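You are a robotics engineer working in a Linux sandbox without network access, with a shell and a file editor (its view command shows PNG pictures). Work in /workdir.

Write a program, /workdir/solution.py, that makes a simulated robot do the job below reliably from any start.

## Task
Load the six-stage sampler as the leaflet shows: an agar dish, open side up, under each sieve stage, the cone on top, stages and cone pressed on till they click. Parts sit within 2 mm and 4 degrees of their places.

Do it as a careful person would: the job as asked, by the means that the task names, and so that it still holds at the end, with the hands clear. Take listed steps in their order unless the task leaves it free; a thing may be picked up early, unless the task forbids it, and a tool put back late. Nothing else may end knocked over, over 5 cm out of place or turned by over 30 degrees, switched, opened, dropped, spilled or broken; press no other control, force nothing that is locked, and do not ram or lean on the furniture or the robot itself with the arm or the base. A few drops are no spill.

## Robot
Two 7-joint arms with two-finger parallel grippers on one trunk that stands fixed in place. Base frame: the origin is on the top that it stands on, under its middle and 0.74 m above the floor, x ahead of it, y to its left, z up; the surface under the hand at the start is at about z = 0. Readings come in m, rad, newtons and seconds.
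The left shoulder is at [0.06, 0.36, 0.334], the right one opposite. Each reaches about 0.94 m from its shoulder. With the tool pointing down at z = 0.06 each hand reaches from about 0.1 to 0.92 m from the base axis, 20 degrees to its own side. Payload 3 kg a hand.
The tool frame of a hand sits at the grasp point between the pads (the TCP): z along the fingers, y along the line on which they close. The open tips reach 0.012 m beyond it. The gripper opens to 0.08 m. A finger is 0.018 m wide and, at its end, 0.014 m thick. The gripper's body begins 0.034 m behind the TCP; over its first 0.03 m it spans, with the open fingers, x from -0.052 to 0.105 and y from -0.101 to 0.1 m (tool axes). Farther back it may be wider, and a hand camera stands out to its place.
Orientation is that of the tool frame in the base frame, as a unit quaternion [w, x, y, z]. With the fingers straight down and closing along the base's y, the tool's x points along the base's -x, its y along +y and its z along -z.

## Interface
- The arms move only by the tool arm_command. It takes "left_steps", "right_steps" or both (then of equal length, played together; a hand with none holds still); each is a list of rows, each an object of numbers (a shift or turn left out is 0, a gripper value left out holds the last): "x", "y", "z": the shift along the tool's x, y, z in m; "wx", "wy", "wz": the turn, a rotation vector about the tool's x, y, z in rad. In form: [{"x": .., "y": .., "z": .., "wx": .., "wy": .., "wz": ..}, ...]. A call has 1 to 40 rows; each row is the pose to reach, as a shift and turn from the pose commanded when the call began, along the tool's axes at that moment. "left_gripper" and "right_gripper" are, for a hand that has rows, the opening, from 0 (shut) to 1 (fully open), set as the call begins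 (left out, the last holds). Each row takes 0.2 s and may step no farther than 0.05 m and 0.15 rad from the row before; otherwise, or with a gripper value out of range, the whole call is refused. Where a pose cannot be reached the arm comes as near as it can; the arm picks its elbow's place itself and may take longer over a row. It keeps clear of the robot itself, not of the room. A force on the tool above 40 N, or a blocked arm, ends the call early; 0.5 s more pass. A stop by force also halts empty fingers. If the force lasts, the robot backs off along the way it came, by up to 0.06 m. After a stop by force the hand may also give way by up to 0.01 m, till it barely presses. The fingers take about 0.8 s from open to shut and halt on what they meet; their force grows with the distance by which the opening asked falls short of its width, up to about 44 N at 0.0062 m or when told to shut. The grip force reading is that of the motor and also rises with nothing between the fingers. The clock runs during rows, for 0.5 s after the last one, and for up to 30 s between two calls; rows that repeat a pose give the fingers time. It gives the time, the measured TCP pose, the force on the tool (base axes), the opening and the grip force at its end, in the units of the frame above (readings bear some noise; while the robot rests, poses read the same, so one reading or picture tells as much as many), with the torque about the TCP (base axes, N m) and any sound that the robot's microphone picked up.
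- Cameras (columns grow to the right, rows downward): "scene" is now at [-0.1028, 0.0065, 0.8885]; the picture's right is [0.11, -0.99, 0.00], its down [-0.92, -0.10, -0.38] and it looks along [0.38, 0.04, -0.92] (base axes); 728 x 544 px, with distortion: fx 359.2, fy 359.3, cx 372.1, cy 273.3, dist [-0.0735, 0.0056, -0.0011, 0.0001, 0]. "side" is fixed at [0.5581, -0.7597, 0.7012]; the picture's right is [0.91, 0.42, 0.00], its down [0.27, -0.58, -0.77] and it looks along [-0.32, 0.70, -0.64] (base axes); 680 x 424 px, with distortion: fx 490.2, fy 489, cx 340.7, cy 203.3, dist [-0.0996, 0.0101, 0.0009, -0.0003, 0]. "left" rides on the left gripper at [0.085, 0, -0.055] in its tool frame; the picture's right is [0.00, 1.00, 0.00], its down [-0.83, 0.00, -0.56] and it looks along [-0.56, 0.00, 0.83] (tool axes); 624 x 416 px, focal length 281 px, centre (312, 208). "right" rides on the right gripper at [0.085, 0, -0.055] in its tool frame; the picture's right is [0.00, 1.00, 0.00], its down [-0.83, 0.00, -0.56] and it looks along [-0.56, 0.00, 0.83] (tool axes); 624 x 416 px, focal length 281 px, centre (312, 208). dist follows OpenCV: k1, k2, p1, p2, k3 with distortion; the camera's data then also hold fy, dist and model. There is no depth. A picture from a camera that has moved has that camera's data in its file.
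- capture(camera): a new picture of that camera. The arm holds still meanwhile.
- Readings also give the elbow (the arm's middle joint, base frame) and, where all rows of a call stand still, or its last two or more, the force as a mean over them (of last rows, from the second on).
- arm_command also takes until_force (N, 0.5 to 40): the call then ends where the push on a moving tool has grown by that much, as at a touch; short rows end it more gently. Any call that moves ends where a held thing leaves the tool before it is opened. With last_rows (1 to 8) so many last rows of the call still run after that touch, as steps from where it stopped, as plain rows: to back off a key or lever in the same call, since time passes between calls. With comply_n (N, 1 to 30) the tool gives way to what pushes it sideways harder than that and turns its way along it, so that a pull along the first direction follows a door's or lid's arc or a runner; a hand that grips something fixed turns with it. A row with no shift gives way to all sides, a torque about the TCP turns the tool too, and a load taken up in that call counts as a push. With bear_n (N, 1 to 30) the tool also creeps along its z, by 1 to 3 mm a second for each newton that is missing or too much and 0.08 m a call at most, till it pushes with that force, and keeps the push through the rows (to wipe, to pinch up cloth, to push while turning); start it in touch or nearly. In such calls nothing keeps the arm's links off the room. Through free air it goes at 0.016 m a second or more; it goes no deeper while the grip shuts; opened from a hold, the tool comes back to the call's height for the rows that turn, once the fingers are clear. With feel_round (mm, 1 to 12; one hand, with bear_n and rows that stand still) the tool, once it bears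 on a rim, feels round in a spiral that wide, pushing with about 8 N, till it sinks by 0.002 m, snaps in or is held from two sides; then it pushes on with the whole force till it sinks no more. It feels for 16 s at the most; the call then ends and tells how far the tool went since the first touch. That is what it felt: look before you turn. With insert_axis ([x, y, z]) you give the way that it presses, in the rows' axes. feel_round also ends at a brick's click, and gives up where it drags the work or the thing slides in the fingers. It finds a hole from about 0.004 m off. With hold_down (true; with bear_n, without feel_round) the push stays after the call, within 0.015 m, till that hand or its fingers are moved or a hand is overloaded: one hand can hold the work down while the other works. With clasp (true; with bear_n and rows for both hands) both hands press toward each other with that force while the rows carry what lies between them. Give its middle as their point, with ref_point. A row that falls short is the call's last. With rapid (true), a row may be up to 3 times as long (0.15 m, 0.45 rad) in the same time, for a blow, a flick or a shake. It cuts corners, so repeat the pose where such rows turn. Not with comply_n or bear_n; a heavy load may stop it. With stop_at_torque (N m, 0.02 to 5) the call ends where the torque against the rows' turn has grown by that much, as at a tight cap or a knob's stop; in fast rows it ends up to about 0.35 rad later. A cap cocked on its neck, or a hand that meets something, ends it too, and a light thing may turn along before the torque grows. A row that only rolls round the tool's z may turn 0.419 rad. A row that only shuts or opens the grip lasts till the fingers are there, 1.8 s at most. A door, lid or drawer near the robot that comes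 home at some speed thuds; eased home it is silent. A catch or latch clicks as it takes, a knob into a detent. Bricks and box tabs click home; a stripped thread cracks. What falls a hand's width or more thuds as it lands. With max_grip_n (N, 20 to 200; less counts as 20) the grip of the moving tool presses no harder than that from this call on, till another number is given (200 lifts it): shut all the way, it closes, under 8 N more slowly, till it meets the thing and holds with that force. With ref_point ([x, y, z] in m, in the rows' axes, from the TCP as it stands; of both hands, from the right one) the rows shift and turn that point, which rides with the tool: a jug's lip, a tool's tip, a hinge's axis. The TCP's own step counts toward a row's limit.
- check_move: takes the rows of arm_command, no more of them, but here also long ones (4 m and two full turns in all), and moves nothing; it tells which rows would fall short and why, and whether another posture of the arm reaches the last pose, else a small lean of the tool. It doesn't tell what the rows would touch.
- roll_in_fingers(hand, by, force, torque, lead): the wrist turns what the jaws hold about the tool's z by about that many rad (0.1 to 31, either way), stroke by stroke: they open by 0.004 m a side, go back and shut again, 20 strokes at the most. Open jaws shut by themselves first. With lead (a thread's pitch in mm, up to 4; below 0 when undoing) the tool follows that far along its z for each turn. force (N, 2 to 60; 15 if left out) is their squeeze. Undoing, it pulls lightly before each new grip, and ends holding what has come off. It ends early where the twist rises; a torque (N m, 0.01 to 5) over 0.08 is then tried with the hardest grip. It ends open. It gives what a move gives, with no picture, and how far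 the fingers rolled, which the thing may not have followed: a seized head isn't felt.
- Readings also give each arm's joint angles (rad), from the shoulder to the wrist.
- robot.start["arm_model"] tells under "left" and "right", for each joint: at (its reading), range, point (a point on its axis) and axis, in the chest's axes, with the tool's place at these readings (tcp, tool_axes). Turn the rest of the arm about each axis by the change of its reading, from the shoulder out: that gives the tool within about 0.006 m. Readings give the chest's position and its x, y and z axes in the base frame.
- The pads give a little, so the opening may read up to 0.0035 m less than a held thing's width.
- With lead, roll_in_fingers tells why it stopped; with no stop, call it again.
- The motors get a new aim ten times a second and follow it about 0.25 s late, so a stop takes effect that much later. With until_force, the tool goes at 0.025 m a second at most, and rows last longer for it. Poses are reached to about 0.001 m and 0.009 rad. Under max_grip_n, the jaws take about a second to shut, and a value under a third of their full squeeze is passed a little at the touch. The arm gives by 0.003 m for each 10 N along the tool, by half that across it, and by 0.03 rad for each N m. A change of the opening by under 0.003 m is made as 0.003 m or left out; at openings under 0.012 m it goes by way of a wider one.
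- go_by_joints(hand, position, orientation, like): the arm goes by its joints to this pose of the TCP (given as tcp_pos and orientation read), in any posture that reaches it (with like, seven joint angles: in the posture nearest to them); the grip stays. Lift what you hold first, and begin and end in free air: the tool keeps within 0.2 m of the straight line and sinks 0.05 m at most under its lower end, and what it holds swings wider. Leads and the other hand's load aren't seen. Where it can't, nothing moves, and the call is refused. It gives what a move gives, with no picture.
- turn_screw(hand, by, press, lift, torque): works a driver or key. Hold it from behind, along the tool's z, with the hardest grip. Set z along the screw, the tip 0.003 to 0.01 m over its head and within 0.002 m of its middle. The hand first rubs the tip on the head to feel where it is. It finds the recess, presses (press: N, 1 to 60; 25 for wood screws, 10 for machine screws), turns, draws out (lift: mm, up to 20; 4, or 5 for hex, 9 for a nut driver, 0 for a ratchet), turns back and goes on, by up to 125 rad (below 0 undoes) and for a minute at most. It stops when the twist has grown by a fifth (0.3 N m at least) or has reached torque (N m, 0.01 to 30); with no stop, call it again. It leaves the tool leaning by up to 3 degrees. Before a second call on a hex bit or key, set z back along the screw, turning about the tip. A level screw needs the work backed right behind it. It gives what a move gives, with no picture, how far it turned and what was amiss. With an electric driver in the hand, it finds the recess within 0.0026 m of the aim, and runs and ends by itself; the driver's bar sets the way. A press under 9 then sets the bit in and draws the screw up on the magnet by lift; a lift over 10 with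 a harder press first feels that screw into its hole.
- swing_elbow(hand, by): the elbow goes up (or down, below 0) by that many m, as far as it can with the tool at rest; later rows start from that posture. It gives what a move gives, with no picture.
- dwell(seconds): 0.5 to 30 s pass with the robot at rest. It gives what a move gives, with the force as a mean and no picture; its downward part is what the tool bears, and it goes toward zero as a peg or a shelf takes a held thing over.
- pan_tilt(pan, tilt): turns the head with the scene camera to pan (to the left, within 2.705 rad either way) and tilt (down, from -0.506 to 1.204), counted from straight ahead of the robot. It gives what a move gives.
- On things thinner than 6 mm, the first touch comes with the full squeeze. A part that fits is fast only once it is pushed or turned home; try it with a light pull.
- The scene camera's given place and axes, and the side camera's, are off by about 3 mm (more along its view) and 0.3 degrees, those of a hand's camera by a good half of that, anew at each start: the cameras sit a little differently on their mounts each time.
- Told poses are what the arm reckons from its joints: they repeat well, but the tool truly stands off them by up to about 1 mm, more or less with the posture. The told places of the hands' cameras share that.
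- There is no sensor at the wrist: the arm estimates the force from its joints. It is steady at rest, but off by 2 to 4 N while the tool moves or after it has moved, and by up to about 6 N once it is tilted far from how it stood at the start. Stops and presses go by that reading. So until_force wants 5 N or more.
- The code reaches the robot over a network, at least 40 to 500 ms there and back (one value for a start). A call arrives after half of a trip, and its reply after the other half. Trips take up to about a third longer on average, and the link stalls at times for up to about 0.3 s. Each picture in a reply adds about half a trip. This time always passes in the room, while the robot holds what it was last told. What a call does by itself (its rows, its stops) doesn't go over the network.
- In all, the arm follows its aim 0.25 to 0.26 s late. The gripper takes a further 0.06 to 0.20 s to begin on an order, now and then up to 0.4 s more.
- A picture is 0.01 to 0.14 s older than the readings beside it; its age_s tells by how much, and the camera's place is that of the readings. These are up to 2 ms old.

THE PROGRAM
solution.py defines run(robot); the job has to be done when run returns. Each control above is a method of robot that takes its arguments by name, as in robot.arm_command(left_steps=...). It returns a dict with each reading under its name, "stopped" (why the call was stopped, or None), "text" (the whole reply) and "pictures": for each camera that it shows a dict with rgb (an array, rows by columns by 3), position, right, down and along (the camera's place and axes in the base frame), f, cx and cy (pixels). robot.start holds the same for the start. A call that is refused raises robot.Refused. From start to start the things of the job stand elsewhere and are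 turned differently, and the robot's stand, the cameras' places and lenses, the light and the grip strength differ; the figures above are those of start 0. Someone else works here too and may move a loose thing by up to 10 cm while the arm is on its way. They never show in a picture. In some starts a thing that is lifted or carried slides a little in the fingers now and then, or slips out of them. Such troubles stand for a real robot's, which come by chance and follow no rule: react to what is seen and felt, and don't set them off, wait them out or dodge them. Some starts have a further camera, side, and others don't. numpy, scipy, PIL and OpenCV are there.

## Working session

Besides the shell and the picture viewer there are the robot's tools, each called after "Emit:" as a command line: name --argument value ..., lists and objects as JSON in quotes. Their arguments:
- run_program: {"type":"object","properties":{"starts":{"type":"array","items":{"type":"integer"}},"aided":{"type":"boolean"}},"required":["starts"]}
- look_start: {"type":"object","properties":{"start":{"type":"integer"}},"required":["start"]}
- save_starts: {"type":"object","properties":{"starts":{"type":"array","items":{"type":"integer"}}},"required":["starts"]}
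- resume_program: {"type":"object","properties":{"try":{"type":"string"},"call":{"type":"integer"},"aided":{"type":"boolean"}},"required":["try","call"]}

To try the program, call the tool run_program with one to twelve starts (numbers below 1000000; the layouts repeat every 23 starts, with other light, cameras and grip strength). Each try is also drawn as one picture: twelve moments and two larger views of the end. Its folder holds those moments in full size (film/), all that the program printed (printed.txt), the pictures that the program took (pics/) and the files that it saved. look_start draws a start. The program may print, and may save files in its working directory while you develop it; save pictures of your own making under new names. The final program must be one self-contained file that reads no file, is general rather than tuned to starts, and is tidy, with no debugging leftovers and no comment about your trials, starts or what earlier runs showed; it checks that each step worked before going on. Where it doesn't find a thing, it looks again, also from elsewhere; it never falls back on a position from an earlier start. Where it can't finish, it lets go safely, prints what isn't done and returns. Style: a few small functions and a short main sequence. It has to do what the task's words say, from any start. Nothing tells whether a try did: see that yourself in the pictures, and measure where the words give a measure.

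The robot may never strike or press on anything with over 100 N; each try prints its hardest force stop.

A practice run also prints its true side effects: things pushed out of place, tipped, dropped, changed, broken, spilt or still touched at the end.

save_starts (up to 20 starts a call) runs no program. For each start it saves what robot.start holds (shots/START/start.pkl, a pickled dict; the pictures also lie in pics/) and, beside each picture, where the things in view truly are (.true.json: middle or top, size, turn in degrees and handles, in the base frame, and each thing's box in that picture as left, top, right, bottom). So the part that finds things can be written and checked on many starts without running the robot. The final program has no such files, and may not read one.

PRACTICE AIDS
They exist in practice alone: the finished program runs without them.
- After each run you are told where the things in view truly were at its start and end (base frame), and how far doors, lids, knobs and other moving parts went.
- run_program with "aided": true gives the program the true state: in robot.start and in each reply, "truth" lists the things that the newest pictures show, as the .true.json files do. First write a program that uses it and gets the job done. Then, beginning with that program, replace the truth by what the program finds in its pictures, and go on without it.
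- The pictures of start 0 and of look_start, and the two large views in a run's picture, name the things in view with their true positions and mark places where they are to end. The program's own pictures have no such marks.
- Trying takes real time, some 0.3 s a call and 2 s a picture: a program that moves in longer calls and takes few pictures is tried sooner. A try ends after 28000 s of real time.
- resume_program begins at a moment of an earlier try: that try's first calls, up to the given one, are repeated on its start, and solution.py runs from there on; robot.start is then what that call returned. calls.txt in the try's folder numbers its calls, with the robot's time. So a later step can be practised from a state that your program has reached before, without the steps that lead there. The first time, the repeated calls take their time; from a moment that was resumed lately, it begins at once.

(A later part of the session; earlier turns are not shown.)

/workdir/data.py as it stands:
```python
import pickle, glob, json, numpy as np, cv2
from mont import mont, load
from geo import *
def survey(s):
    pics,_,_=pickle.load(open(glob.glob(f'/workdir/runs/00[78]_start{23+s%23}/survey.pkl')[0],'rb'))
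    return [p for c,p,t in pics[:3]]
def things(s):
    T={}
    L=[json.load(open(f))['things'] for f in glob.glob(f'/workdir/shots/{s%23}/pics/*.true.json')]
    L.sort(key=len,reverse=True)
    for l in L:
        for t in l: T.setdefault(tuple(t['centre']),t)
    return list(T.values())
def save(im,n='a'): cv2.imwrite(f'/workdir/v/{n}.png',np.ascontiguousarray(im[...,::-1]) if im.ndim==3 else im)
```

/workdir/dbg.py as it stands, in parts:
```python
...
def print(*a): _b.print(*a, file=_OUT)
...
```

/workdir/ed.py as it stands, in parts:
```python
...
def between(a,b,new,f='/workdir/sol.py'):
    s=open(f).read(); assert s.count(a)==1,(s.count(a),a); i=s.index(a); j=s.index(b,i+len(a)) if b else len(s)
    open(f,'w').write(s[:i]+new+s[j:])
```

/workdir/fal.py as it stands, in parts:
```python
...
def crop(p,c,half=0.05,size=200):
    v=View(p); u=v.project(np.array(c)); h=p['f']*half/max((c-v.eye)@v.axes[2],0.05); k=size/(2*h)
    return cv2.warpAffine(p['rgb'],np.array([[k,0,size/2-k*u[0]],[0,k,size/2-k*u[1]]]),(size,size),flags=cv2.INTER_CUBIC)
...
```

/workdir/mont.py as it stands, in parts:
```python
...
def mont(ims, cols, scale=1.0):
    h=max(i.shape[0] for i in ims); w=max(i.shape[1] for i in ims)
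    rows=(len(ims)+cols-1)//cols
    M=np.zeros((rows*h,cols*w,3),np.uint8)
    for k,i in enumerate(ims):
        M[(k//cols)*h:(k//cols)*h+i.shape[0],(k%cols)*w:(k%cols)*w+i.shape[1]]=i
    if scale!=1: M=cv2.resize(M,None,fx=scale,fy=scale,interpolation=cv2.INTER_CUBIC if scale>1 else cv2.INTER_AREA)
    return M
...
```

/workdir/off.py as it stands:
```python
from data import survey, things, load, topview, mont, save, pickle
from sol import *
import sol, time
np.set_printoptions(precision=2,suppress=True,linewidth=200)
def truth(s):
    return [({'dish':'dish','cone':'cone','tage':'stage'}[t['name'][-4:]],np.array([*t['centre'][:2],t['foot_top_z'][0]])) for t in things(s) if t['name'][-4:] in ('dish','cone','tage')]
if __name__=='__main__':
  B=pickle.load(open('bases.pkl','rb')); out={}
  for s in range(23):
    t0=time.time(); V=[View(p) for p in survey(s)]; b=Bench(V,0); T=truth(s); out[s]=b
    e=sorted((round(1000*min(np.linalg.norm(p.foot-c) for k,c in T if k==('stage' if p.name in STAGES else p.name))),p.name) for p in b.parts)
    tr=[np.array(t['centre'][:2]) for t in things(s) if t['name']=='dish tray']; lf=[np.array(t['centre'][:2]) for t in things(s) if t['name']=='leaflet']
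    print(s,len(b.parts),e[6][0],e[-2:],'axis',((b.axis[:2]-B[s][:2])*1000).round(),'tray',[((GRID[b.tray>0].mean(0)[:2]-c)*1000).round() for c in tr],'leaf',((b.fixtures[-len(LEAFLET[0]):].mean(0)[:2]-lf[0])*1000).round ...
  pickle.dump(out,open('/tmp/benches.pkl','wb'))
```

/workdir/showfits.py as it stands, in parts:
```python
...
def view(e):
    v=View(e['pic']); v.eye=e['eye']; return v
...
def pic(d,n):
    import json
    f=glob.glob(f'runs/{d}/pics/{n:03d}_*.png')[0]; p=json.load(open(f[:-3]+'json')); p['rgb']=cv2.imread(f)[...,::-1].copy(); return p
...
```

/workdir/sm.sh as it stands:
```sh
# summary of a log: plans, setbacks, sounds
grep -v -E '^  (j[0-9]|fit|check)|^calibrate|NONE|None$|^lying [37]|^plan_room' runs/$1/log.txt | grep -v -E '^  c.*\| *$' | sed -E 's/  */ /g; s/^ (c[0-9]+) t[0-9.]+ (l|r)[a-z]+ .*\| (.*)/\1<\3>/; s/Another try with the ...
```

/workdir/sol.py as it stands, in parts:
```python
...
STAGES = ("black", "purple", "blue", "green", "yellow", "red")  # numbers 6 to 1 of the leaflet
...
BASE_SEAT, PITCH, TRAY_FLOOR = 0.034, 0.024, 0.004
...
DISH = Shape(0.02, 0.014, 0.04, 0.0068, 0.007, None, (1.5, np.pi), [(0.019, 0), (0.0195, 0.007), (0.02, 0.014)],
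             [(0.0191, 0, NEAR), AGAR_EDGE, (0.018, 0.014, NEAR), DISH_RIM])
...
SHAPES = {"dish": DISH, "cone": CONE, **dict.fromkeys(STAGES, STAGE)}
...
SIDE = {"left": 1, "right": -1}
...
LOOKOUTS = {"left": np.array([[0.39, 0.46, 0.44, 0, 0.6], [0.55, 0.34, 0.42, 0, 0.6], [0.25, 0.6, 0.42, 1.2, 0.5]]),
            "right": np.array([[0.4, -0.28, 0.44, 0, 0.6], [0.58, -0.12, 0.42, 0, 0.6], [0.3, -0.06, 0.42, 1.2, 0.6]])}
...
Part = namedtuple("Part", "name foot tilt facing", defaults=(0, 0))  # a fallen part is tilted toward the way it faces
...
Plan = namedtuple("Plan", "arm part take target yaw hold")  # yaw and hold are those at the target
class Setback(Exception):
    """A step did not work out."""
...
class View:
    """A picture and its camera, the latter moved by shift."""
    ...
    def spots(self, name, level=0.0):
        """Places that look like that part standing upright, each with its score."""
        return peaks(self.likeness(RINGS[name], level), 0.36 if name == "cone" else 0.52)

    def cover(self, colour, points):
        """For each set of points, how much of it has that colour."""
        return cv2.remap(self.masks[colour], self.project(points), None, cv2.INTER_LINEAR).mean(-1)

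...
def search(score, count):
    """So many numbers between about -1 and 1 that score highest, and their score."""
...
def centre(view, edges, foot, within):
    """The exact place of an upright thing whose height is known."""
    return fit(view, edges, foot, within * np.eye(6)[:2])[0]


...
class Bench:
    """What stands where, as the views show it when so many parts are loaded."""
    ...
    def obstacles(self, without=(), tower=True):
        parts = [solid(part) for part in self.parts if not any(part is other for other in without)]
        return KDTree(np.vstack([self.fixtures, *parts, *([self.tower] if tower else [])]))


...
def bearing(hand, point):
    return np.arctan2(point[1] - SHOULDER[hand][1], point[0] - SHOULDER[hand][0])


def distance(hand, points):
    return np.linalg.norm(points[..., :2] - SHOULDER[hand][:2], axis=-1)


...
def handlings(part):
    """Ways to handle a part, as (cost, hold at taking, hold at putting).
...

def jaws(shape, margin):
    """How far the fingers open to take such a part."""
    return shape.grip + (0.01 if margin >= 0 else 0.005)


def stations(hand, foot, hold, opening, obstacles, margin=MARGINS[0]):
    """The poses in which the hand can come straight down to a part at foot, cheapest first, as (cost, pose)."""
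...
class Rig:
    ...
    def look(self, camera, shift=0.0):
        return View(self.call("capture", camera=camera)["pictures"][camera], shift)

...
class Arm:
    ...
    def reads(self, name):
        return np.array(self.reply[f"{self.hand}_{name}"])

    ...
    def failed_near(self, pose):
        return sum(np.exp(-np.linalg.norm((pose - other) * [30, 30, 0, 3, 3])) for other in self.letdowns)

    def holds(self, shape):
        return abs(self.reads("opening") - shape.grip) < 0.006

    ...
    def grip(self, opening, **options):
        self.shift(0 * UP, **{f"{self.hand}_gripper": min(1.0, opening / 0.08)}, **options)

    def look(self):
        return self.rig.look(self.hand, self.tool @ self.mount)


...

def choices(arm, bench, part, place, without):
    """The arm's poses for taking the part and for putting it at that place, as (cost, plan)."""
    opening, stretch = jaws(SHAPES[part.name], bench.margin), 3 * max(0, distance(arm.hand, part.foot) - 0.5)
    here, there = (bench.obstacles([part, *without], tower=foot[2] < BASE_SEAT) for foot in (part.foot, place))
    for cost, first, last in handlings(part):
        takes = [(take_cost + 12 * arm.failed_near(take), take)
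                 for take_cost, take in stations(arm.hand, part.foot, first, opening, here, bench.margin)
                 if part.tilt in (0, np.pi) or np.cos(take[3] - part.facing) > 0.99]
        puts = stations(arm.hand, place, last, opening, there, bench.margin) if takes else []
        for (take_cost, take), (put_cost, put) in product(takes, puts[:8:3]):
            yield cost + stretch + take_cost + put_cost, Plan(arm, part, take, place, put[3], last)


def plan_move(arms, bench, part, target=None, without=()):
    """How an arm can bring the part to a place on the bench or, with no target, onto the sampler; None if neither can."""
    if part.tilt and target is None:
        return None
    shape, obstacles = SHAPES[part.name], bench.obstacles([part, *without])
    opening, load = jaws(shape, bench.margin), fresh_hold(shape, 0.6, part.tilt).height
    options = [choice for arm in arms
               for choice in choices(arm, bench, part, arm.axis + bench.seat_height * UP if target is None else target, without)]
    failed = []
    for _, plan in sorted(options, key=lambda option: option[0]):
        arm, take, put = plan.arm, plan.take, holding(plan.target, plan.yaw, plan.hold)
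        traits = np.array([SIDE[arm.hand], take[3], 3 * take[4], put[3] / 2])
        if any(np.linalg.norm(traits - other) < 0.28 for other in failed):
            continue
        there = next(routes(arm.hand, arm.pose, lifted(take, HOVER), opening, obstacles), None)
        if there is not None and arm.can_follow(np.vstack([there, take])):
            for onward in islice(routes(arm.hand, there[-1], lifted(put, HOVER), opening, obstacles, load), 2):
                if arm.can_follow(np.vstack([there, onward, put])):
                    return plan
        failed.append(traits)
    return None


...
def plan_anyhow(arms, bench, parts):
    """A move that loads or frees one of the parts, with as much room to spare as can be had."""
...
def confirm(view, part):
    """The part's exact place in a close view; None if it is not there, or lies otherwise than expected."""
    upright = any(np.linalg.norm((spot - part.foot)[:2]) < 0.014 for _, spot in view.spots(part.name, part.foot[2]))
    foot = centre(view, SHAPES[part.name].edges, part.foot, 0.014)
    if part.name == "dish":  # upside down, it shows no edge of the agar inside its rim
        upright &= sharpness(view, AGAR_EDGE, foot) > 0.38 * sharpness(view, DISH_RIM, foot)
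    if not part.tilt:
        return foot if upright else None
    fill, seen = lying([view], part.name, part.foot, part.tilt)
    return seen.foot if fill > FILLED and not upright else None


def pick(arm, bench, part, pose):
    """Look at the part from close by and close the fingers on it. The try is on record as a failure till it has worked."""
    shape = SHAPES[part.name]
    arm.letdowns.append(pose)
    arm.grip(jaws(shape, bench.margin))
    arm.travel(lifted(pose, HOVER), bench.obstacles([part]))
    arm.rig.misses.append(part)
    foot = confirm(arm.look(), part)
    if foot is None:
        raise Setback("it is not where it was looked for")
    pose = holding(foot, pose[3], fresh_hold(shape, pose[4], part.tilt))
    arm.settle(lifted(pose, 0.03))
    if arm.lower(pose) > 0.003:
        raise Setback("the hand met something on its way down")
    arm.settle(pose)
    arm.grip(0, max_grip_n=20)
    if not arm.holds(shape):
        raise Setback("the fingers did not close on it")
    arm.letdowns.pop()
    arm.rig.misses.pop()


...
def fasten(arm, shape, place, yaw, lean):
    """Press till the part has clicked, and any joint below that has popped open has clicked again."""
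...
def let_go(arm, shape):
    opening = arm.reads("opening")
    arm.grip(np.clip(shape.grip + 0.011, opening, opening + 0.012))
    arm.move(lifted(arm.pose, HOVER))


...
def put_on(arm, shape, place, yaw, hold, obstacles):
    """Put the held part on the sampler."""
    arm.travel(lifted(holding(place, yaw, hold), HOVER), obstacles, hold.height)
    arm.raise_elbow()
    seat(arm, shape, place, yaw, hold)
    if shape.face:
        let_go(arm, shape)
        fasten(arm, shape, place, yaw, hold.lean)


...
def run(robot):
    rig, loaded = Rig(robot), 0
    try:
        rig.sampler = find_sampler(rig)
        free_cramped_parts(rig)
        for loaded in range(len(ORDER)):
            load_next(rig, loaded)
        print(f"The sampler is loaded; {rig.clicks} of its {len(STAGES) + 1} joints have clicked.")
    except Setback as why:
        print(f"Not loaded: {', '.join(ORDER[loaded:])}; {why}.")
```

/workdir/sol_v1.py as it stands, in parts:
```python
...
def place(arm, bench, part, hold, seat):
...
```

```bash
cd /workdir && cat exp12.py dbg.py; ls runs/050_start46 runs/050_start46/film; sh sm.sh 050_start46 | tail -20 | cut -c1-220
```

```text
_lg = let_go
def let_go(arm, shape):
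    z = arm.pose[2]; _lg(arm, shape)
    if shape is DISH and np.linalg.norm((arm.pose[:3] - arm.axis)[:2]) < 0.02 and arm.reads('opening') > 0.045:
        place = arm.axis + (BASE_SEAT + PITCH * round((z - 0.021 - BASE_SEAT) / PITCH)) * UP; v = arm.look()
        f = centre(v, DISH.edges, place, 0.005)
        print('  after', [round(float(s), 2) for s, p in v.spots('dish', place[2]) if np.linalg.norm((p - place)[:2]) < 0.014], (f - place)[:2] * 1000, round(sharpness(v, AGAR_EDGE, f) / sharpness(v, DISH_RIM, f), 2))


# ================= development only
import pickle as _pk
_LOG = []
np.set_printoptions(precision=2, suppress=True, linewidth=200)
_fit, _run = fit, run
_S = {}
def fit(view, edges, foot, freedom, *a, **k):
    r = _fit(view, edges, foot, freedom, *a, **k)
    import sys
    f = sys._getframe(1); who = f.f_code.co_name
    if who == 'centre': who = f.f_back.f_code.co_name
    if who not in ('find_upright',):
        t = view.picture.get('truth'); e = ''
        if t and who != 'calibrate':
            t = min(t, key=lambda t: np.linalg.norm(np.array(t['centre']) - r[0] - [0, 0, t['size'][2] / 2]) + 0.02 * (abs(t['size'][2] - max(x[1] for x in edges)) > 0.007))
            e = f"true-fit {(np.array([*t['centre'][:2], t['foot_top_z'][0]]) - r[0]) * 1000} tilt {t['tilt']}"
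        print(f"  fit {who} pic{view.picture.get('n')} d{(r[0] - foot) * 1000} turn {np.degrees(np.linalg.norm(r[1])):.1f} sc {r[2]:.2f} {e}")
        p = {k: v for k, v in view.picture.items() if k != 'rgb'}
        _LOG.append(dict(who=who, pic=p, png=cv2.imencode('.png', view.picture['rgb'])[1], eye=view.eye, edges=edges, foot=foot, freedom=freedom, out=r))
    return r
class _Spy:
    def __init__(s, r): s.r = r; s.n = 0
    def __getattr__(s, k):
        f = getattr(s.r, k)
        if k in ('start', 'Refused'): return f
        def g(**a):
            rep = f(**a); s.n += 1
            if k == 'capture':
                for p in rep['pictures'].values(): p['truth'] = rep.get('truth'); p['n'] = s.n
            if k == 'check_move' and 'short' in rep['text']: print('  check', rep['text'][:130])
            if k != 'arm_command' and rep.get('heard'): print('HEARD in', k, rep['heard'])
            if k == 'go_by_joints': print(f"  j{s.n} t{rep['time_s']}", np.array(rep[a['hand'] + '_joint angles']), rep['stopped'] or '')
            if k == 'arm_command':
                h = 'left' if 'left_steps' in a else 'right'; F = np.array(rep[h + '_wrist_force'])
                if rep['stopped'] or rep.get('heard') or np.linalg.norm(F) > 7 or a.get(h + '_gripper') == 0:
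                    print(f"  c{s.n} t{rep['time_s']} {h} {np.array(rep[h + '_tcp_pos']) * 1000} F{F} o{rep[h + '_opening']} q3 {rep[h + '_joint angles'][2]}", (rep['stopped'] or '')[11:85], '|', rep.get('heard') or '')
            return rep
        return g
def _wrap(name, show):
    f = globals()[name]
    def g(*a, **k):
        try: r = f(*a, **k)
        except Setback as e: print('!!', name, e); raise
        t = show(a, r)
        if t: print(name, t)
        return r
    globals()[name] = g
_wrap('calibrate', lambda a, r: f"{a[0].hand} mount {a[0].mount * 1000} axis {a[0].axis * 1000}")
_wrap('plan_move', lambda a, r: f"{a[2].name} {a[2].foot * 1000} " + (f"TILT {a[2].tilt:.2f} {a[2].facing:.2f} " if a[2].tilt else '') + (f"{r.arm.hand} twist {r.take[3] - bearing(r.arm.hand, r.take):.2f} lean {r.take[4]} to {r.target * 1000}" if r else 'NONE'))
_wrap('seen_hold', lambda a, r: r is not a[2] and f"SLID {(np.array(r) - a[2]) * [57.3, 1000, 1000]}")
_wrap('plan_room', lambda a, r: f"for {a[2].name}: {r and r.part.name}")
def run(robot):
    try:
        _run(_Spy(robot))
        T = {tuple(t['centre']): t for c in ('scene', 'left', 'right') for t in robot.capture(camera=c).get('truth') or []}.values()
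        P = [t for t in T if t['name'][-4:] in ('tage', 'cone', 'dish')]
        print('END', [(t['name'][-4], round((t['foot_top_z'][0] - .034) * 1000 + 12) % 24 - 12, t['tilt']) for t in P if t['tilt'] > 1 or round((t['foot_top_z'][0] - .034) * 1000) % 24], len(P), P and np.ptp([t['centre'][:2] for t in P], axis=0) * 1000)
    finally: _pk.dump(_LOG, open('fits.pkl', 'wb'))
import builtins as _b, io as _io
_OUT = _io.StringIO()
def print(*a): _b.print(*a, file=_OUT)
_run2 = run
def run(robot):
    try: _run2(robot)
    finally:
        t = _OUT.getvalue(); open('log.txt', 'w').write(t)
        _b.print('\n'.join(l[:150] for l in t.splitlines() if not l.startswith(('  ', 'plan_move', 'calibrate', '!!', 'lying')))[-700:])
_wrap('lying', lambda a, r: (len(a[0]) == 1 or r[0] > FILLED) and f"{len(a[0])} views {r[0]:.2f} {r[1].name} {r[1].foot * 1000} {r[1].tilt:.2f} {r[1].facing:.2f}")
runs/050_start46:
calls.txt
film
film.png
fits.pkl
log.txt
pics
printed.txt
solution.py

runs/050_start46/film:
00_0s.png
01_19s.png
02_57s.png
03_83s.png
04_108s.png
05_133s.png
06_179s.png
07_223s.png
08_272s.png
09_331s.png
10_389s.png
11_443s.png
dish [ 448 -236 0. ] left twist 1.05 lean 0.0 to [223 -2.8 178 ]
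dish [283 -89 0. ] left twist -0.45 lean 0.45 to [223 -2.8 178 ]
dish [355 -66 0. ] left twist -0.45 lean 0.45 to [223 -2.8 178 ]
dish [ 419 -134 0. ] right twist -0.45 lean 0.15 to [224 -2.97 178 ]
purple [193 393 0. ] left twist -0.00 lean 0.92 to [223 -2.8 82 ]
dish [ 307 -223 4. ] right twist -0.30 lean 0.72 to [224 -2.97 178 ]
yellow [ 9.29 209 0. ] left twist 0.59 lean 0.72 to [223 -2.8 154 ]
blue [292 393 0. ] left twist -0.00 lean 0.45 to [223 -2.8 106 ]
red [360 170 0. ] left twist -0.00 lean 0.15 to [223 -2.8 178 ]
dish [ 166 -450 0. ] right twist 0.00 lean 0.82 to [224 -2.97 178 ]
black [387 301 0. ] left twist -0.00 lean 0.3 to [223 -2.8 58 ]
green [195 143 0. ] right twist 0.00 lean 0.0 to [224 -2.97 130 ]
cone [346 64 0. ] right twist 0.00 lean 0.3 to [224 -2.97 202 ]
dish [284 -89 0. ] left twist -0.45 lean 0.45 to [223 -2.8 34 ]; after [1.0] [ 0.37 -0.16] 1.47
black [386 301 0. ] left twist -0.00 lean 0.3 to [223 -2.8 34 ];c159<snap>
dish [355 -66 0. ] left twist -0.60 lean 0.15 to [223 -2.8 58 ]; after [0.99] [ 0.25 -0.27] 0.81
purple [191 394 0. ] left twist -0.00 lean 0.92 to [223 -2.8 58 ]
blue [293 392 0. ] left twist -0.00 lean 0.45 to [340 500 0.]
purple [191 393 0. ] left twist -0.00 lean 0.92 to [223 -2.8 58 ];!! seen_hold it left the fingers; purple part: it left the fingers.
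purple [224 -2.88 60 ] left twist -0.00 lean 0.15 to [223 -2.8 58 ]; purple part: it is not where it was looked for.;Not loaded: purple, dish, blue, dish, green, dish, yellow, dish, red, cone; it is out of reach.;END [('
```

```bash
cd /workdir && ls runs/ | tail -8; ls runs/050_start46/pics | tail -20; grep -n -B12 -A6 'after \[\]' runs/050_start50/log.txt | cut -c1-220
```

```text
049_start66
049_start67
050_start46
050_start47
050_start48
050_start50
050_start52
050_start57
307_left.json
307_left.png
309_left.json
309_left.png
311_left.json
311_left.png
313_right.json
313_right.png
315_right.json
315_right.png
318_right.json
318_right.png
319_scene.json
319_scene.png
320_scene.json
320_scene.png
321_left.json
321_left.png
322_right.json
322_right.png
49-  c136 t218.5 left [301.3  17.   72.5] F[-0.9  1.2 16.7] o0.0 q3 0.037  | 
50-  c137 t219.7 left [301.6  17.   72. ] F[-0.7  1.5 18.6] o0.0 q3 0.037  | 
51-  c138 t220.8 left [301.   16.8  71.4] F[-2.1 -0.1 21.8] o0.0 q3 0.037  | snap
52-  j146 t235.1 [-0.2  -0.27 -0.01  2.06 -0.13  1.94 -0.22] 
53-plan_move dish [411.25  77.32   0.  ] right twist 0.15 lean 0.0 to [300.07  16.9   58.  ]
54-  fit confirm pic154 d[2.   2.86 0.  ] turn 0.0 sc 1.68 true-fit [0.75 0.82 0.  ] tilt 0
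55-  c159 t257.8 right [413.   80.3  18.3] F[-0.7  0.7  0.5] o0.0388 q3 0.225  | 
56-  c162 t261.3 right [331.9  52.1 136.6] F[-0.2  0.9 -1.5] o0.015 q3 0.394 row 6 (right hand): the held thing left the tool; the commanded pose is no | thud
57-Another try with the dish part: the right arm did not arrive (stopped in row 6 (right hand): the held thing left the tool; the commanded pose is now the measured one).
58-plan_move dish [300.32  16.9   60.  ] left twist -0.00 lean 0.0 to [300.57  16.9   58.  ]
59-  fit confirm pic176 d[-4.24  6.69  0.  ] turn 0.0 sc 1.76 true-fit [  4.91  -5.59 -26.  ] tilt 0
60-  fit let_go pic179 d[-13.99  17.11   0.  ] turn 0.0 sc 1.61 true-fit [ 14.42 -16.01 -72.  ] tilt 0
61:  after [] [-13.99  17.11] 2.36
62-Another try with the dish part: it is not where it was looked for.
63-plan_move dish [379.03  68.77   0.  ] right twist -0.15 lean 0.3 to [300.07  16.9   58.  ]
64-  fit confirm pic190 d[2.28 2.72 0.  ] turn 0.0 sc 1.84 true-fit [-0.31  0.5   0.  ] tilt 0
65-  c201 t320.9 right [381.6  71.9  20.7] F[-0.3  0.2 -0.9] o0.0391 q3 0.297  | 
66-  j205 t326.0 [ 0.99  0.18  0.01  2.35 -0.01  0.9   0.01] 
67-  fit seen_hold pic206 d[ 0.14  0.23 -0.12] turn 0.4 sc 1.77 true-fit [0.83 0.42 0.25] tilt 1
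```

View /workdir/runs/050_start46/film.png

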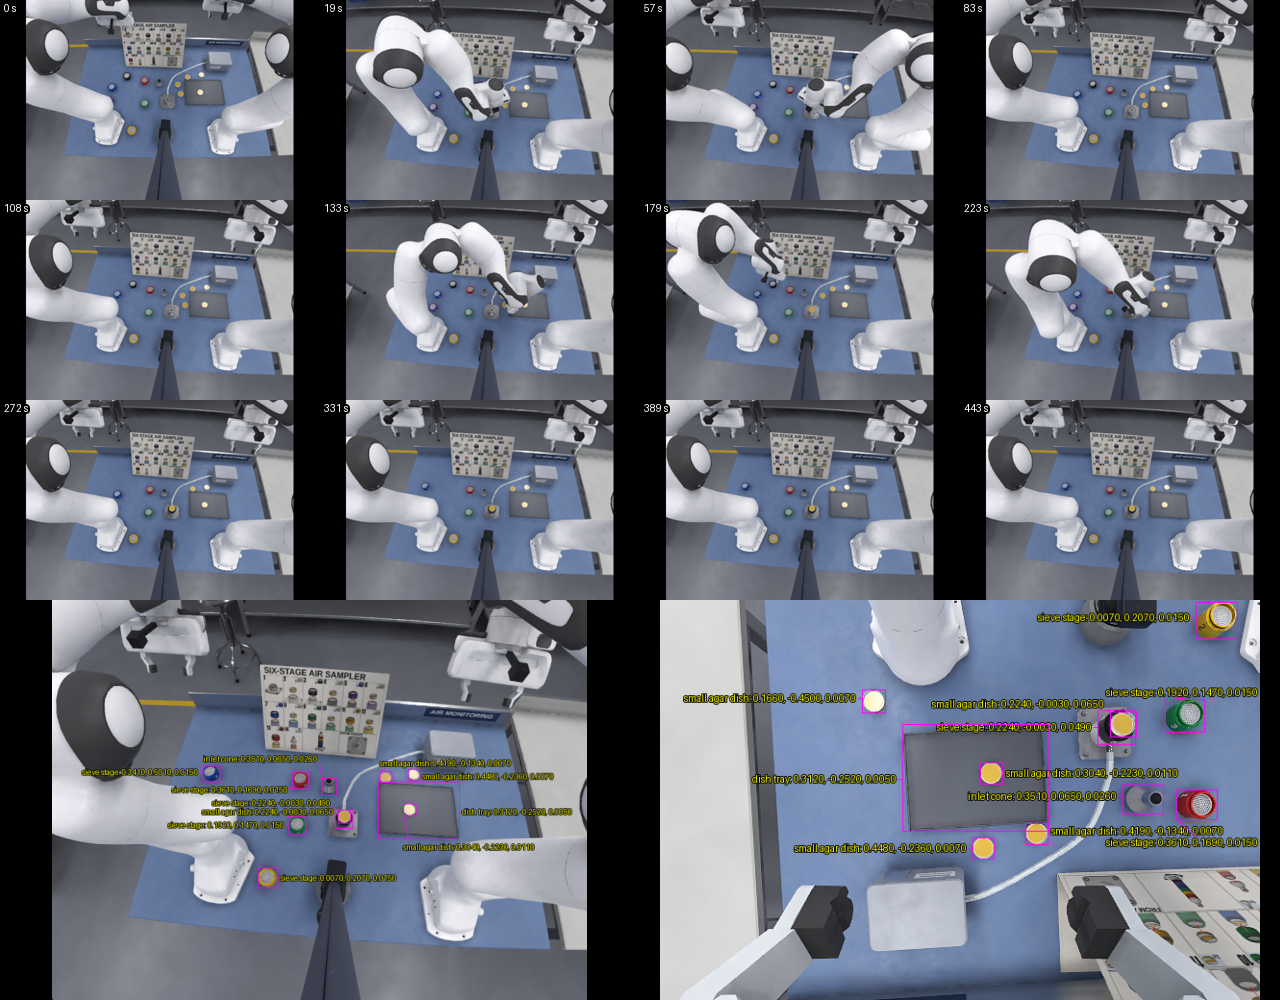

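```bash
cd /workdir && grep -n -A40 'plan_move purple \[191.* 393' runs/050_start46/log.txt | grep -v NONE | cut -c1-230 | head -60; grep -c NONE runs/050_start46/log.txt; grep NONE runs/050_start46/log.txt | tail -3; grep lying runs/050_start46/log.txt | tail
```

```text
78:plan_move purple [191.59 393.94   0.  ] left twist -0.00 lean 0.92 to [223.97  -2.8   58.  ]
79-  fit confirm pic240 d[-0.49 -0.26  0.  ] turn 0.0 sc 1.27 true-fit [ 0.9  -0.69  0.  ] tilt 0
80-  c246 t350.0 left [193.  394.2  20.5] F[ 0.  -1.1  0.1] o0.0542 q3 -0.04  | 
81-  c247 t351.4 left [193.2 394.4  81. ] F[ 0.9 -1.4 -0.6] o0.0384 q3 -0.052 row 2 (left hand): the held thing left the tool; the commanded pose is now | 
82-  j250 t357.6 [ 1.12  0.44  0.03  2.03 -0.01  1.59  0.01] 
83-!! seen_hold it left the fingers
84-Another try with the purple part: it left the fingers.
85-  j257 t369.0 [-0.21 -0.28  0.    2.06 -0.13  1.95 -0.22] 
86-plan_move purple [224.04  -2.88  60.  ] left twist -0.00 lean 0.15 to [223.97  -2.8   58.  ]
87-  fit confirm pic265 d[-7.42 13.03  0.  ] turn 0.0 sc 1.25 true-fit [  7.38 -13.15 -26.  ] tilt 0
88-Another try with the purple part: it is not where it was looked for.
89-lying 7 views 0.52 purple [180.91 392.86   0.  ] 1.57 -0.84
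90-lying 7 views 0.50 purple [178.73 393.6    0.  ] 3.14 0.78
107-plan_room for purple: None
65
plan_move purple [180.91 392.86   0.  ] TILT 1.57 -0.84 NONE
plan_move purple [180.91 392.86   0.  ] TILT 1.57 -0.84 NONE
plan_move purple [180.91 392.86   0.  ] TILT 1.57 -0.84 NONE
lying 7 views 0.52 purple [180.91 392.86   0.  ] 1.57 -0.84
lying 7 views 0.50 purple [178.73 393.6    0.  ] 3.14 0.78
```

```bash
cd /workdir && cat fal.py | head -30; cat showfits.py | head -50; ls runs/050_start46/pics | grep png | tr '\n' ' '
```

```text
from showfits import *
def crop(p,c,half=0.05,size=200):
    v=View(p); u=v.project(np.array(c)); h=p['f']*half/max((c-v.eye)@v.axes[2],0.05); k=size/(2*h)
    return cv2.warpAffine(p['rgb'],np.array([[k,0,size/2-k*u[0]],[0,k,size/2-k*u[1]]]),(size,size),flags=cv2.INTER_CUBIC)
CASES=[('027_start4',(176,178,181,183,185,187,188),'black',[.506,.371,.015]),('019_start11',(409,411,413,415,417,419,420),'green',[.463,.225,.015]),
       ('039_start3',(268,270,272,274,276,278,281),'red',[.510,.331,.027]),('039_start3',(268,270,272,274,276,278,281),'cone',[.436,.168,.02])]
if __name__=='__main__':
    save(mont([crop(pic(d,n),np.array(c)) for d,ns,_,c in CASES for n in ns],7))
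import sys, glob
from off import *
def entries(d):
    L=pickle.load(open(glob.glob(f'runs/{d}/fits.pkl')[0],'rb'))
    for e in L:
        e['pic']['rgb']=cv2.imdecode(e['png'],1)
    return L
def view(e):
    v=View(e['pic']); v.eye=e['eye']; return v
def draw(v,edges,origin,rot=np.zeros(3),size=300,half=0.04,txt=''):
    mid=origin+np.mean([e[1] for e in edges])*UP
    c=v.project(mid); h=v.picture['f']*half/((mid-v.eye)@v.axes[2]); k=size/(2*h)
    M=np.array([[k,0,size/2-k*c[0]],[0,k,size/2-k*c[1]]]); im=cv2.warpAffine(v.picture['rgb'],M,(size,size),flags=cv2.INTER_CUBIC)
    P=outline(v,edges,origin)[0]
    for u in v.project(origin+Rotation.from_rotvec(rot).apply(P)): cv2.circle(im,tuple(np.round((M[:,:2]@u+M[:,2])*8).astype(int).tolist()),6,(255,0,0),-1,cv2.LINE_AA,3)
    cv2.putText(im,txt,(2,14),0,0.5,(0,255,0),1)
    return im
def show(L,cols=6,size=300):
    save(mont([draw(view(e),e['edges'],e['out'][0],e['out'][1],size,0.03 if max(x[1] for x in e['edges'])<0.02 else 0.04,f"{e['who']} {e['pic']['n']}") for e in L],cols))
if __name__=='__main__':
    L=entries(sys.argv[1]); n=[int(a) for a in sys.argv[2:]]
    show([e for e in L if (e['pic']['n'] in n if n else e['who']!='calibrate')])
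def pic(d,n):
    import json
    f=glob.glob(f'runs/{d}/pics/{n:03d}_*.png')[0]; p=json.load(open(f[:-3]+'json')); p['rgb']=cv2.imread(f)[...,::-1].copy(); return p
def overlay(b,p):
    v=View(p); im=p['rgb'].copy()
    for u in v.project(b.fixtures[b.fixtures[:,2]<0.1][::3]): cv2.circle(im,tuple(np.int32(u).tolist()),0,(255,0,0),-1)
    for q in b.parts: cv2.putText(im,q.name[:3],tuple(np.int32(v.project(q.foot)).tolist()),0,0.4,(0,255,0),1)
    return im
000_left.png 000_right.png 000_scene.png 000_side.png 007_left.png 008_right.png 009_scene.png 014_left.png 018_left.png 021_left.png 025_left.png 028_left.png 032_left.png 038_right.png 042_right.png 045_right.png 049_right.png 052_right.png 056_right.png 060_left.png 062_right.png 064_scene.png 104_left.png 105_right.png 106_scene.png 114_left.png 133_left.png 139_left.png 142_left.png 144_right.png 145_scene.png 152_left.png 163_left.png 192_left.png 194_right.png 195_scene.png 202_left.png 212_left.png 217_left.png 220_left.png 221_right.png 222_scene.png 224_left.png 226_left.png 229_left.png 231_right.png 233_right.png 235_right.png 236_scene.png 244_left.png 255_left.png 263_left.png 264_right.png 265_scene.png 271_left.png 288_left.png 291_right.png 292_scene.png 298_left.png 303_left.png 304_right.png 305_scene.png 307_left.png 309_left.png 311_left.png 313_right.png 315_right.png 318_right.png 319_scene.png 320_scene.png 321_left.png 322_right.png 
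```

```bash
cd /workdir && python -c "
from fal import *
save(mont([crop(pic('050_start46',n),np.array([.177,.393,.026]),0.09,300) for n in (271,307,309,311,313,315,318,319)],4))
"
```

```text
(no output)
```

View /workdir/v/a.png

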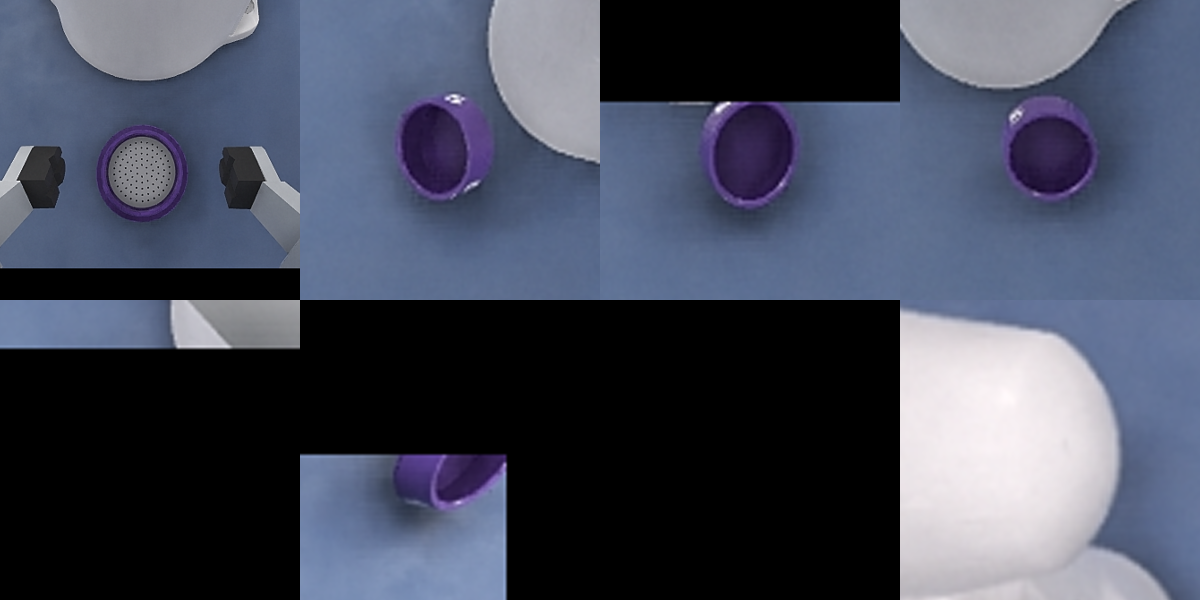

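```bash
cd /workdir && cat > drops.py <<'E'
import glob,re,sys
n=0
for f in sorted(glob.glob('runs/*/log.txt')):
    if 'resum' in f or f[5:8]<(sys.argv[1] if len(sys.argv)>1 else '0'): continue
    L=open(f).read().splitlines(); n+=1
    for i,l in enumerate(L):
        if 'left the tool' in l:
            p=[x for x in L[:i] if x.startswith('plan_move') and 'NONE' not in x]
            if not p: continue
            p=p[-1]; name=p.split()[1]
            nx=[x for x in L[i:] if x.startswith('plan_move '+name) ]
            tl=[re.search(r'TILT \S+',x).group(0) for x in nx if 'TILT' in x][:1]
            print(f[5:-8],name,re.search(r'lean \S+',p).group(0),re.search(r'\[.*?\]',l).group(0),re.search(r'o0\.\d+',l).group(0),re.search(r'row \d+',l).group(0),tl,'NOT' if any(x.startswith('Not') for x in L) else '')
print(n)
E
python drops.py
```

```text
014_start0 black lean 0.15 [374.6 246.8  94.8] o0.0046 row 3 [] NOT
014_start5 purple lean 0.15 [416.2  87.7  78. ] o0.0378 row 2 [] NOT
019_start0 black lean 0.3 [387.8 302.4  80. ] o0.0274 row 2 [] 
019_start0 dish lean 0.3 [ 297.2 -100.4  144.8] o0.0 row 7 [] 
019_start0 cone lean 0.15 [351.9  65.5 222.9] o0.0 row 4 [] 
019_start11 dish lean 0.0 [396.7  22.3 111.5] o0.0112 row 6 [] NOT
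019_start11 green lean 0.15 [467.8 179.6  78.6] o0.0 row 1 [] NOT
027_start1 dish lean 0.92 [252.    5.8 144.3] o0.0289 row 10 [] 
027_start1 cone lean 0.15 [375.2 157.2 153.2] o0.0 row 4 [] 
027_start22 dish lean 0.6 [ 258.  -115.5  213.1] o0.0092 row 15 [] 
027_start3 green lean 0.15 [394.8 114.2 150.1] o0.0 row 6 [] 
027_start4 black lean 0.15 [469.7 320.6 102.6] o0.0151 row 6 [] NOT
027_start5 black lean 0.15 [346.1 226.5 103.3] o0.0 row 7 [] 
027_start5 yellow lean 0.3 [338.6 508.8  79.2] o0.032 row 2 [] 
041_start0 cone lean 0.92 [352.7  66.2 109.1] o0.0125 row 2 [] 
043_start0 blue lean 0.95 [446.8 456.7  91.2] o0.0375 row 14 [] NOTTraceback (most recent call last):
  File "/workdir/drops.py", line 13, in <module>
    print(f[5:-8],name,re.search(r'lean \S+',p).group(0),re.search(r'\[.*?\]',l).group(0),re.search(r'o0\.\d+',l).group(0),re.search(r'row \d+',l).group(0),tl,'NOT' if any(x.startswith('Not') for x in L) else '')
                                                         ^^^^^^^^^^^^^^^^^^^^^^^^^^^^^
AttributeError: 'NoneType' object has no attribute 'group'
```

```bash
cd /workdir && sed -i "s/if 'left the tool' in l:/if 'left the tool' in l and l.startswith('  c'):/" drops.py && python drops.py 043; python drops.py 014 | tail -1; grep -h SLID runs/04[4-9]*/log.txt runs/050*/log.txt | head -40 | tr '\n' ';'
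```

```text
043_start0 blue lean 0.95 [446.8 456.7  91.2] o0.0375 row 14 [] NOT
043_start0 blue lean 0.3 [534.4 397.8  79.9] o0.0461 row 2 [] NOT
044_start54 blue lean 0.3 [356.  299.6 107.2] o0.031 row 4 [] 
044_start60 yellow lean 0.92 [173.2 296.8  80.3] o0.0345 row 2 [] 
049_start61 cone lean 0.15 [119.9 135.1 255.4] o0.0187 row 7 [] 
049_start63 dish lean 0.3 [218.5  31.9 120.3] o0.0112 row 6 [] 
049_start64 yellow lean 0.15 [158.7  62.9  78. ] o0.0353 row 2 ['TILT 3.14'] NOT
049_start64 yellow lean 0.3 [147.7  43.1  94.9] o0.0399 row 3 ['TILT 3.14'] NOT
049_start64 yellow lean 0.45 [154.6  72.6 210. ] o0.0353 row 5 ['TILT 3.14'] NOT
049_start66 blue lean 0.3 [501.3 523.2  79.8] o0.0467 row 2 [] 
049_start66 green lean 0.3 [198.7 658.9  78.8] o0.0385 row 1 [] 
049_start66 green lean 0.3 [356.6 553.7  95.9] o0.0308 row 8 [] 
050_start46 purple lean 0.92 [193.2 394.4  81. ] o0.0384 row 2 ['TILT 1.57'] NOT
050_start50 dish lean 0.0 [331.9  52.1 136.6] o0.015 row 6 [] 
050_start50 cone lean 0.15 [384.3 112.  268. ] o0.0062 row 9 [] 
25
58
seen_hold SLID [-0.7   2.19 -2.2 ];seen_hold SLID [ 1.84 -0.41  4.74];
```

```bash
cd /workdir && cp sol.py sol_v5.py && cat ed.py fal3.py && cat > e.py <<'E'
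s=open('sol.py').read()
def sub(a,b):
    global s
    assert s.count(a)==1,(s.count(a),a)
    s=s.replace(a,b)
sub('''def jaws(shape, margin):
    """How far the fingers open to take such a part."""
    return shape.grip + (0.01 if margin >= 0 else 0.005)
''','''def jaws(part, margin):
    """How far the fingers open to take the part."""
    return SHAPES[part.name].grip + (0.01 if margin >= 0 else 0.005) + 0.008 * np.sin(part.tilt)
''')
a=s.index('def choices('); b=s.index('def plan_move(')
s=s[:a]+'''def choices(arm, bench, part, place, without):
    """The arm's poses for taking the part and for putting it at that place, as (cost, plan).

    A part on its side is righted only from the way it faces. Taken askew, it is put down facing a better way.
    """
    opening, stretch = jaws(part, bench.margin), 3 * max(0, distance(arm.hand, part.foot) - 0.5)
    here, there = (bench.obstacles([part, *without], tower=foot[2] < BASE_SEAT) for foot in (part.foot, place))
    on_side, outward = 0 < part.tilt < np.pi, bearing(arm.hand, place)
    for cost, first, last in handlings(part):
        takes = stations(arm.hand, part.foot, first, opening, here, bench.margin)
        puts = stations(arm.hand, place, last, opening, there, bench.margin) if takes else []
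        for take_cost, take in takes:
            askew = on_side * (part.facing - take[3])
            if first is last or np.cos(askew) > 0.99:
                take_cost += stretch + 12 * arm.failed_near(take) + 8 * abs(np.sin(askew)) + 1 - np.cos(askew)
                puts.sort(key=lambda put: put[0] - on_side * np.cos(put[1][3] + askew - outward))
                for put_cost, put in puts[:8:3]:
                    yield cost + take_cost + put_cost, Plan(arm, part, take, place, put[3], last)


'''+s[b:]
sub("opening, load = jaws(shape, bench.margin), fresh_hold","opening, load = jaws(part, bench.margin), fresh_hold")
sub("arm.grip(jaws(shape, bench.margin))","arm.grip(jaws(part, bench.margin))")
sub('''    if not arm.holds(shape):
        raise Setback("the fingers did not close on it")''','''    if not (arm.reads("opening") > 0.01 if part.tilt else arm.holds(shape)):
        raise Setback("the fingers did not close on it")''')
sub('''    def cover(self, colour, points):''','''    def shows(self, part):
        """Whether the part stands upright near its place."""
        return any(np.linalg.norm((spot - part.foot)[:2]) < 0.014 for _, spot in self.spots(part.name, part.foot[2]))

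    def cover(self, colour, points):''')
sub('''    upright = any(np.linalg.norm((spot - part.foot)[:2]) < 0.014 for _, spot in view.spots(part.name, part.foot[2]))
    foot = centre(view, SHAPES[part.name].edges, part.foot, 0.014)
''','''    upright, foot = view.shows(part), centre(view, SHAPES[part.name].edges, part.foot, 0.014)
''')
sub('''    if shape.face:
        let_go(arm, shape)
        fasten(arm, shape, place, yaw, hold.lean)
''','''    let_go(arm, shape)
    if shape is not DISH:
        fasten(arm, shape, place, yaw, hold.lean)
    elif not arm.look().shows(Part("dish", place)):
        raise Setback("it did not stay in its seat")
''')
sub('''        print(f"The sampler is loaded; {rig.clicks} of its {len(STAGES) + 1} joints have clicked.")
''','''        loose = len(STAGES) + 1 - rig.clicks
        print(f"Not done: {loose} of the joints did not click." if loose > 0 else "The sampler is loaded and clicked shut.")
''')
open('sol.py','w').write(s)
E
python e.py; cat off.py | head -60
```

```text
def sub(*pairs, f='/workdir/sol.py'):
    s=open(f).read()
    for a,b in zip(pairs[::2],pairs[1::2]):
        assert s.count(a)==1,(s.count(a),a)
        s=s.replace(a,b)
    open(f,'w').write(s)
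def between(a,b,new,f='/workdir/sol.py'):
    s=open(f).read(); assert s.count(a)==1,(s.count(a),a); i=s.index(a); j=s.index(b,i+len(a)) if b else len(s)
    open(f,'w').write(s[:i]+new+s[j:])
from fal import *
import sys
_l=sol.lying
def l(*a):
    r=_l(*a); print('   ',round(float(r[0]),2),r[1].name,r[1].foot*1000,round(r[1].tilt,2),round(r[1].facing,2)); return r
sol.lying=l
d=sys.argv[1]; ns=sorted(int(f.split('/')[-1][:3]) for f in glob.glob(f'runs/{d}/pics/*.png')); ns=[n for n in ns if n>int(sys.argv[2])][:7]
V=[View(pic(d,n)) for n in ns]; b=Bench(V,int(sys.argv[3]) if len(sys.argv)>3 else 0)
print([(p.name,p.foot[:2],round(p.tilt,1)) for p in b.parts])
print([[(round(float(s),2),f[:2]) for s,f in v.spots('cone') if b.plausible(v,f)] for v in V])
from data import survey, things, load, topview, mont, save, pickle
from sol import *
import sol, time
np.set_printoptions(precision=2,suppress=True,linewidth=200)
def truth(s):
    return [({'dish':'dish','cone':'cone','tage':'stage'}[t['name'][-4:]],np.array([*t['centre'][:2],t['foot_top_z'][0]])) for t in things(s) if t['name'][-4:] in ('dish','cone','tage')]
if __name__=='__main__':
  B=pickle.load(open('bases.pkl','rb')); out={}
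  for s in range(23):
    t0=time.time(); V=[View(p) for p in survey(s)]; b=Bench(V,0); T=truth(s); out[s]=b
    e=sorted((round(1000*min(np.linalg.norm(p.foot-c) for k,c in T if k==('stage' if p.name in STAGES else p.name))),p.name) for p in b.parts)
    tr=[np.array(t['centre'][:2]) for t in things(s) if t['name']=='dish tray']; lf=[np.array(t['centre'][:2]) for t in things(s) if t['name']=='leaflet']
    print(s,len(b.parts),e[6][0],e[-2:],'axis',((b.axis[:2]-B[s][:2])*1000).round(),'tray',[((GRID[b.tray>0].mean(0)[:2]-c)*1000).round() for c in tr],'leaf',((b.fixtures[-len(LEAFLET[0]):].mean(0)[:2]-lf[0])*1000).round(),round(time.time()-t0,1))
  pickle.dump(out,open('/tmp/benches.pkl','wb'))
```

```bash
cd /workdir && cat > t.py <<'E'
from fal import *
class R: 
    start={}
class A(Arm):
    def __init__(s,h,axis): s.hand=h; s.axis=axis; s.letdowns=[]
    pose=property(lambda s: LOOKOUTS[s.hand][0])
    def can_follow(s,p): return True
V=[View(pic('050_start46',n)) for n in (307,309,311,313,315,318,319)]; b=Bench(V,3)
arms=[A(h,b.axis) for h in SIDE]
P=[p for p in b.parts if p.name=='purple']; print(P)
def go(P):
    t=time.time()
    try:
        p=plan_anyhow(arms,b,P); print(b.margin,p.arm.hand,p.part.name,'facing',round(p.part.facing,2),p.take,p.target,round(p.yaw,2),np.array(p.hold),round(time.time()-t))
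    except Setback as e: print(e,time.time()-t)
go(P)
others=[p for p in b.parts if p.name!='purple']
for f in np.arange(-3,3.2,0.7):
    P=[Part('purple',np.array([.3,.38,0]),np.pi/2,f)]; b.parts=others+P; go(P)
E
python t.py
```

```text
[Part(name='purple', foot=array([0.18, 0.39, 0.  ]), tilt=1.5707963267948966, facing=np.float64(-0.1837113891407224))]
0.005 left purple facing -0.18 [ 0.18  0.39  0.03 -0.18  0.92] [0.38 0.38 0.  ] 1.71 [-0.35  0.    0.02] 7
0.005 right purple facing -3.0 [0.3  0.38 0.03 3.36 0.45] [0.42 0.34 0.  ] 0.8 [-0.45  0.    0.03] 14
0.005 right purple facing -2.3 [0.3  0.38 0.03 3.96 0.45] [0.42 0.34 0.  ] 0.8 [-0.45  0.    0.03] 14
0.005 left purple facing -1.6 [ 0.3   0.38  0.03 -1.57  0.92] [0.46 0.46 0.  ] 1.59 [-0.35  0.    0.02] 14
0.005 left purple facing -0.9 [ 0.3   0.38  0.03 -0.97  0.92] [0.46 0.46 0.  ] -1.11 [-0.35  0.    0.02] 13
0.005 left purple facing -0.2 [ 0.3   0.38  0.03 -0.22  0.72] [0.46 0.46 0.  ] -1.11 [-0.4   0.    0.02] 14
0.005 left purple facing 0.5 [0.3  0.38 0.03 0.53 0.92] [0.46 0.46 0.  ] 1.59 [-0.35  0.    0.02] 14
0.005 left purple facing 1.2 [0.3  0.38 0.03 1.13 0.72] [0.46 0.46 0.  ] -1.11 [-0.4   0.    0.02] 13
0.005 left purple facing 1.9 [0.3  0.38 0.03 1.88 0.92] [0.46 0.46 0.  ] -1.11 [-0.35  0.    0.02] 13
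0.005 left purple facing 2.6 [ 0.3   0.38  0.03 -0.52  0.45] [0.46 0.46 0.  ] -0.96 [0.45 0.   0.03] 13
```

```bash
cd /workdir && cat > e.py <<'E'
from ed import *
between("    on_side, outward = 0 <","def plan_move(",'''    for cost, first, last in handlings(part):
        takes = stations(arm.hand, part.foot, first, opening, here, bench.margin)
        puts = stations(arm.hand, place, last, opening, there, bench.margin) if takes else []
        for take_cost, take in takes:
            so_far, askew = cost + stretch + take_cost + 12 * arm.failed_near(take), part.facing - take[3]
            if part.tilt in (0, np.pi) or np.cos(askew) > 0.99:
                yield from ((so_far + put_cost, Plan(arm, part, take, place, put[3], last)) for put_cost, put in puts[:8:3])
            elif first is last:
                for put_cost, put in puts[::3]:
                    awkward = 4 + 8 * abs(np.sin(askew)) - 2 * np.cos(put[3] + askew - bearing(arm.hand, place))
                    yield so_far + put_cost + awkward, Plan(arm, part, take, place, put[3], last)


''')
E
python e.py; sed -i 's/^for f in np.arange.*/P=[P[0]._replace(facing=-0.84)]; b.parts=others+P; go(P)\nfor f in (2.3,2.6,3.1):/' t.py; python t.py
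```

```text
[Part(name='purple', foot=array([0.18, 0.39, 0.  ]), tilt=1.5707963267948966, facing=np.float64(-0.1837113891407224))]
0.005 left purple facing -0.18 [ 0.18  0.39  0.03 -0.18  0.92] [0.38 0.38 0.  ] 1.71 [-0.35  0.    0.02] 7
0.005 left purple facing -0.84 [ 0.18  0.39  0.03 -0.33  0.92] [0.38 0.38 0.  ] 0.21 [0.92 0.   0.03] 7
0.005 left purple facing 2.3 [ 0.3   0.38  0.03 -0.82  0.45] [0.46 0.46 0.  ] -1.41 [0.45 0.   0.03] 13
0.005 left purple facing 2.6 [ 0.3   0.38  0.03 -0.52  0.45] [0.46 0.46 0.  ] -1.41 [0.45 0.   0.03] 13
0.005 left purple facing 3.1 [ 0.3   0.38  0.03 -0.07  0.45] [0.46 0.46 0.  ] -1.41 [0.45 0.   0.03] 13
```

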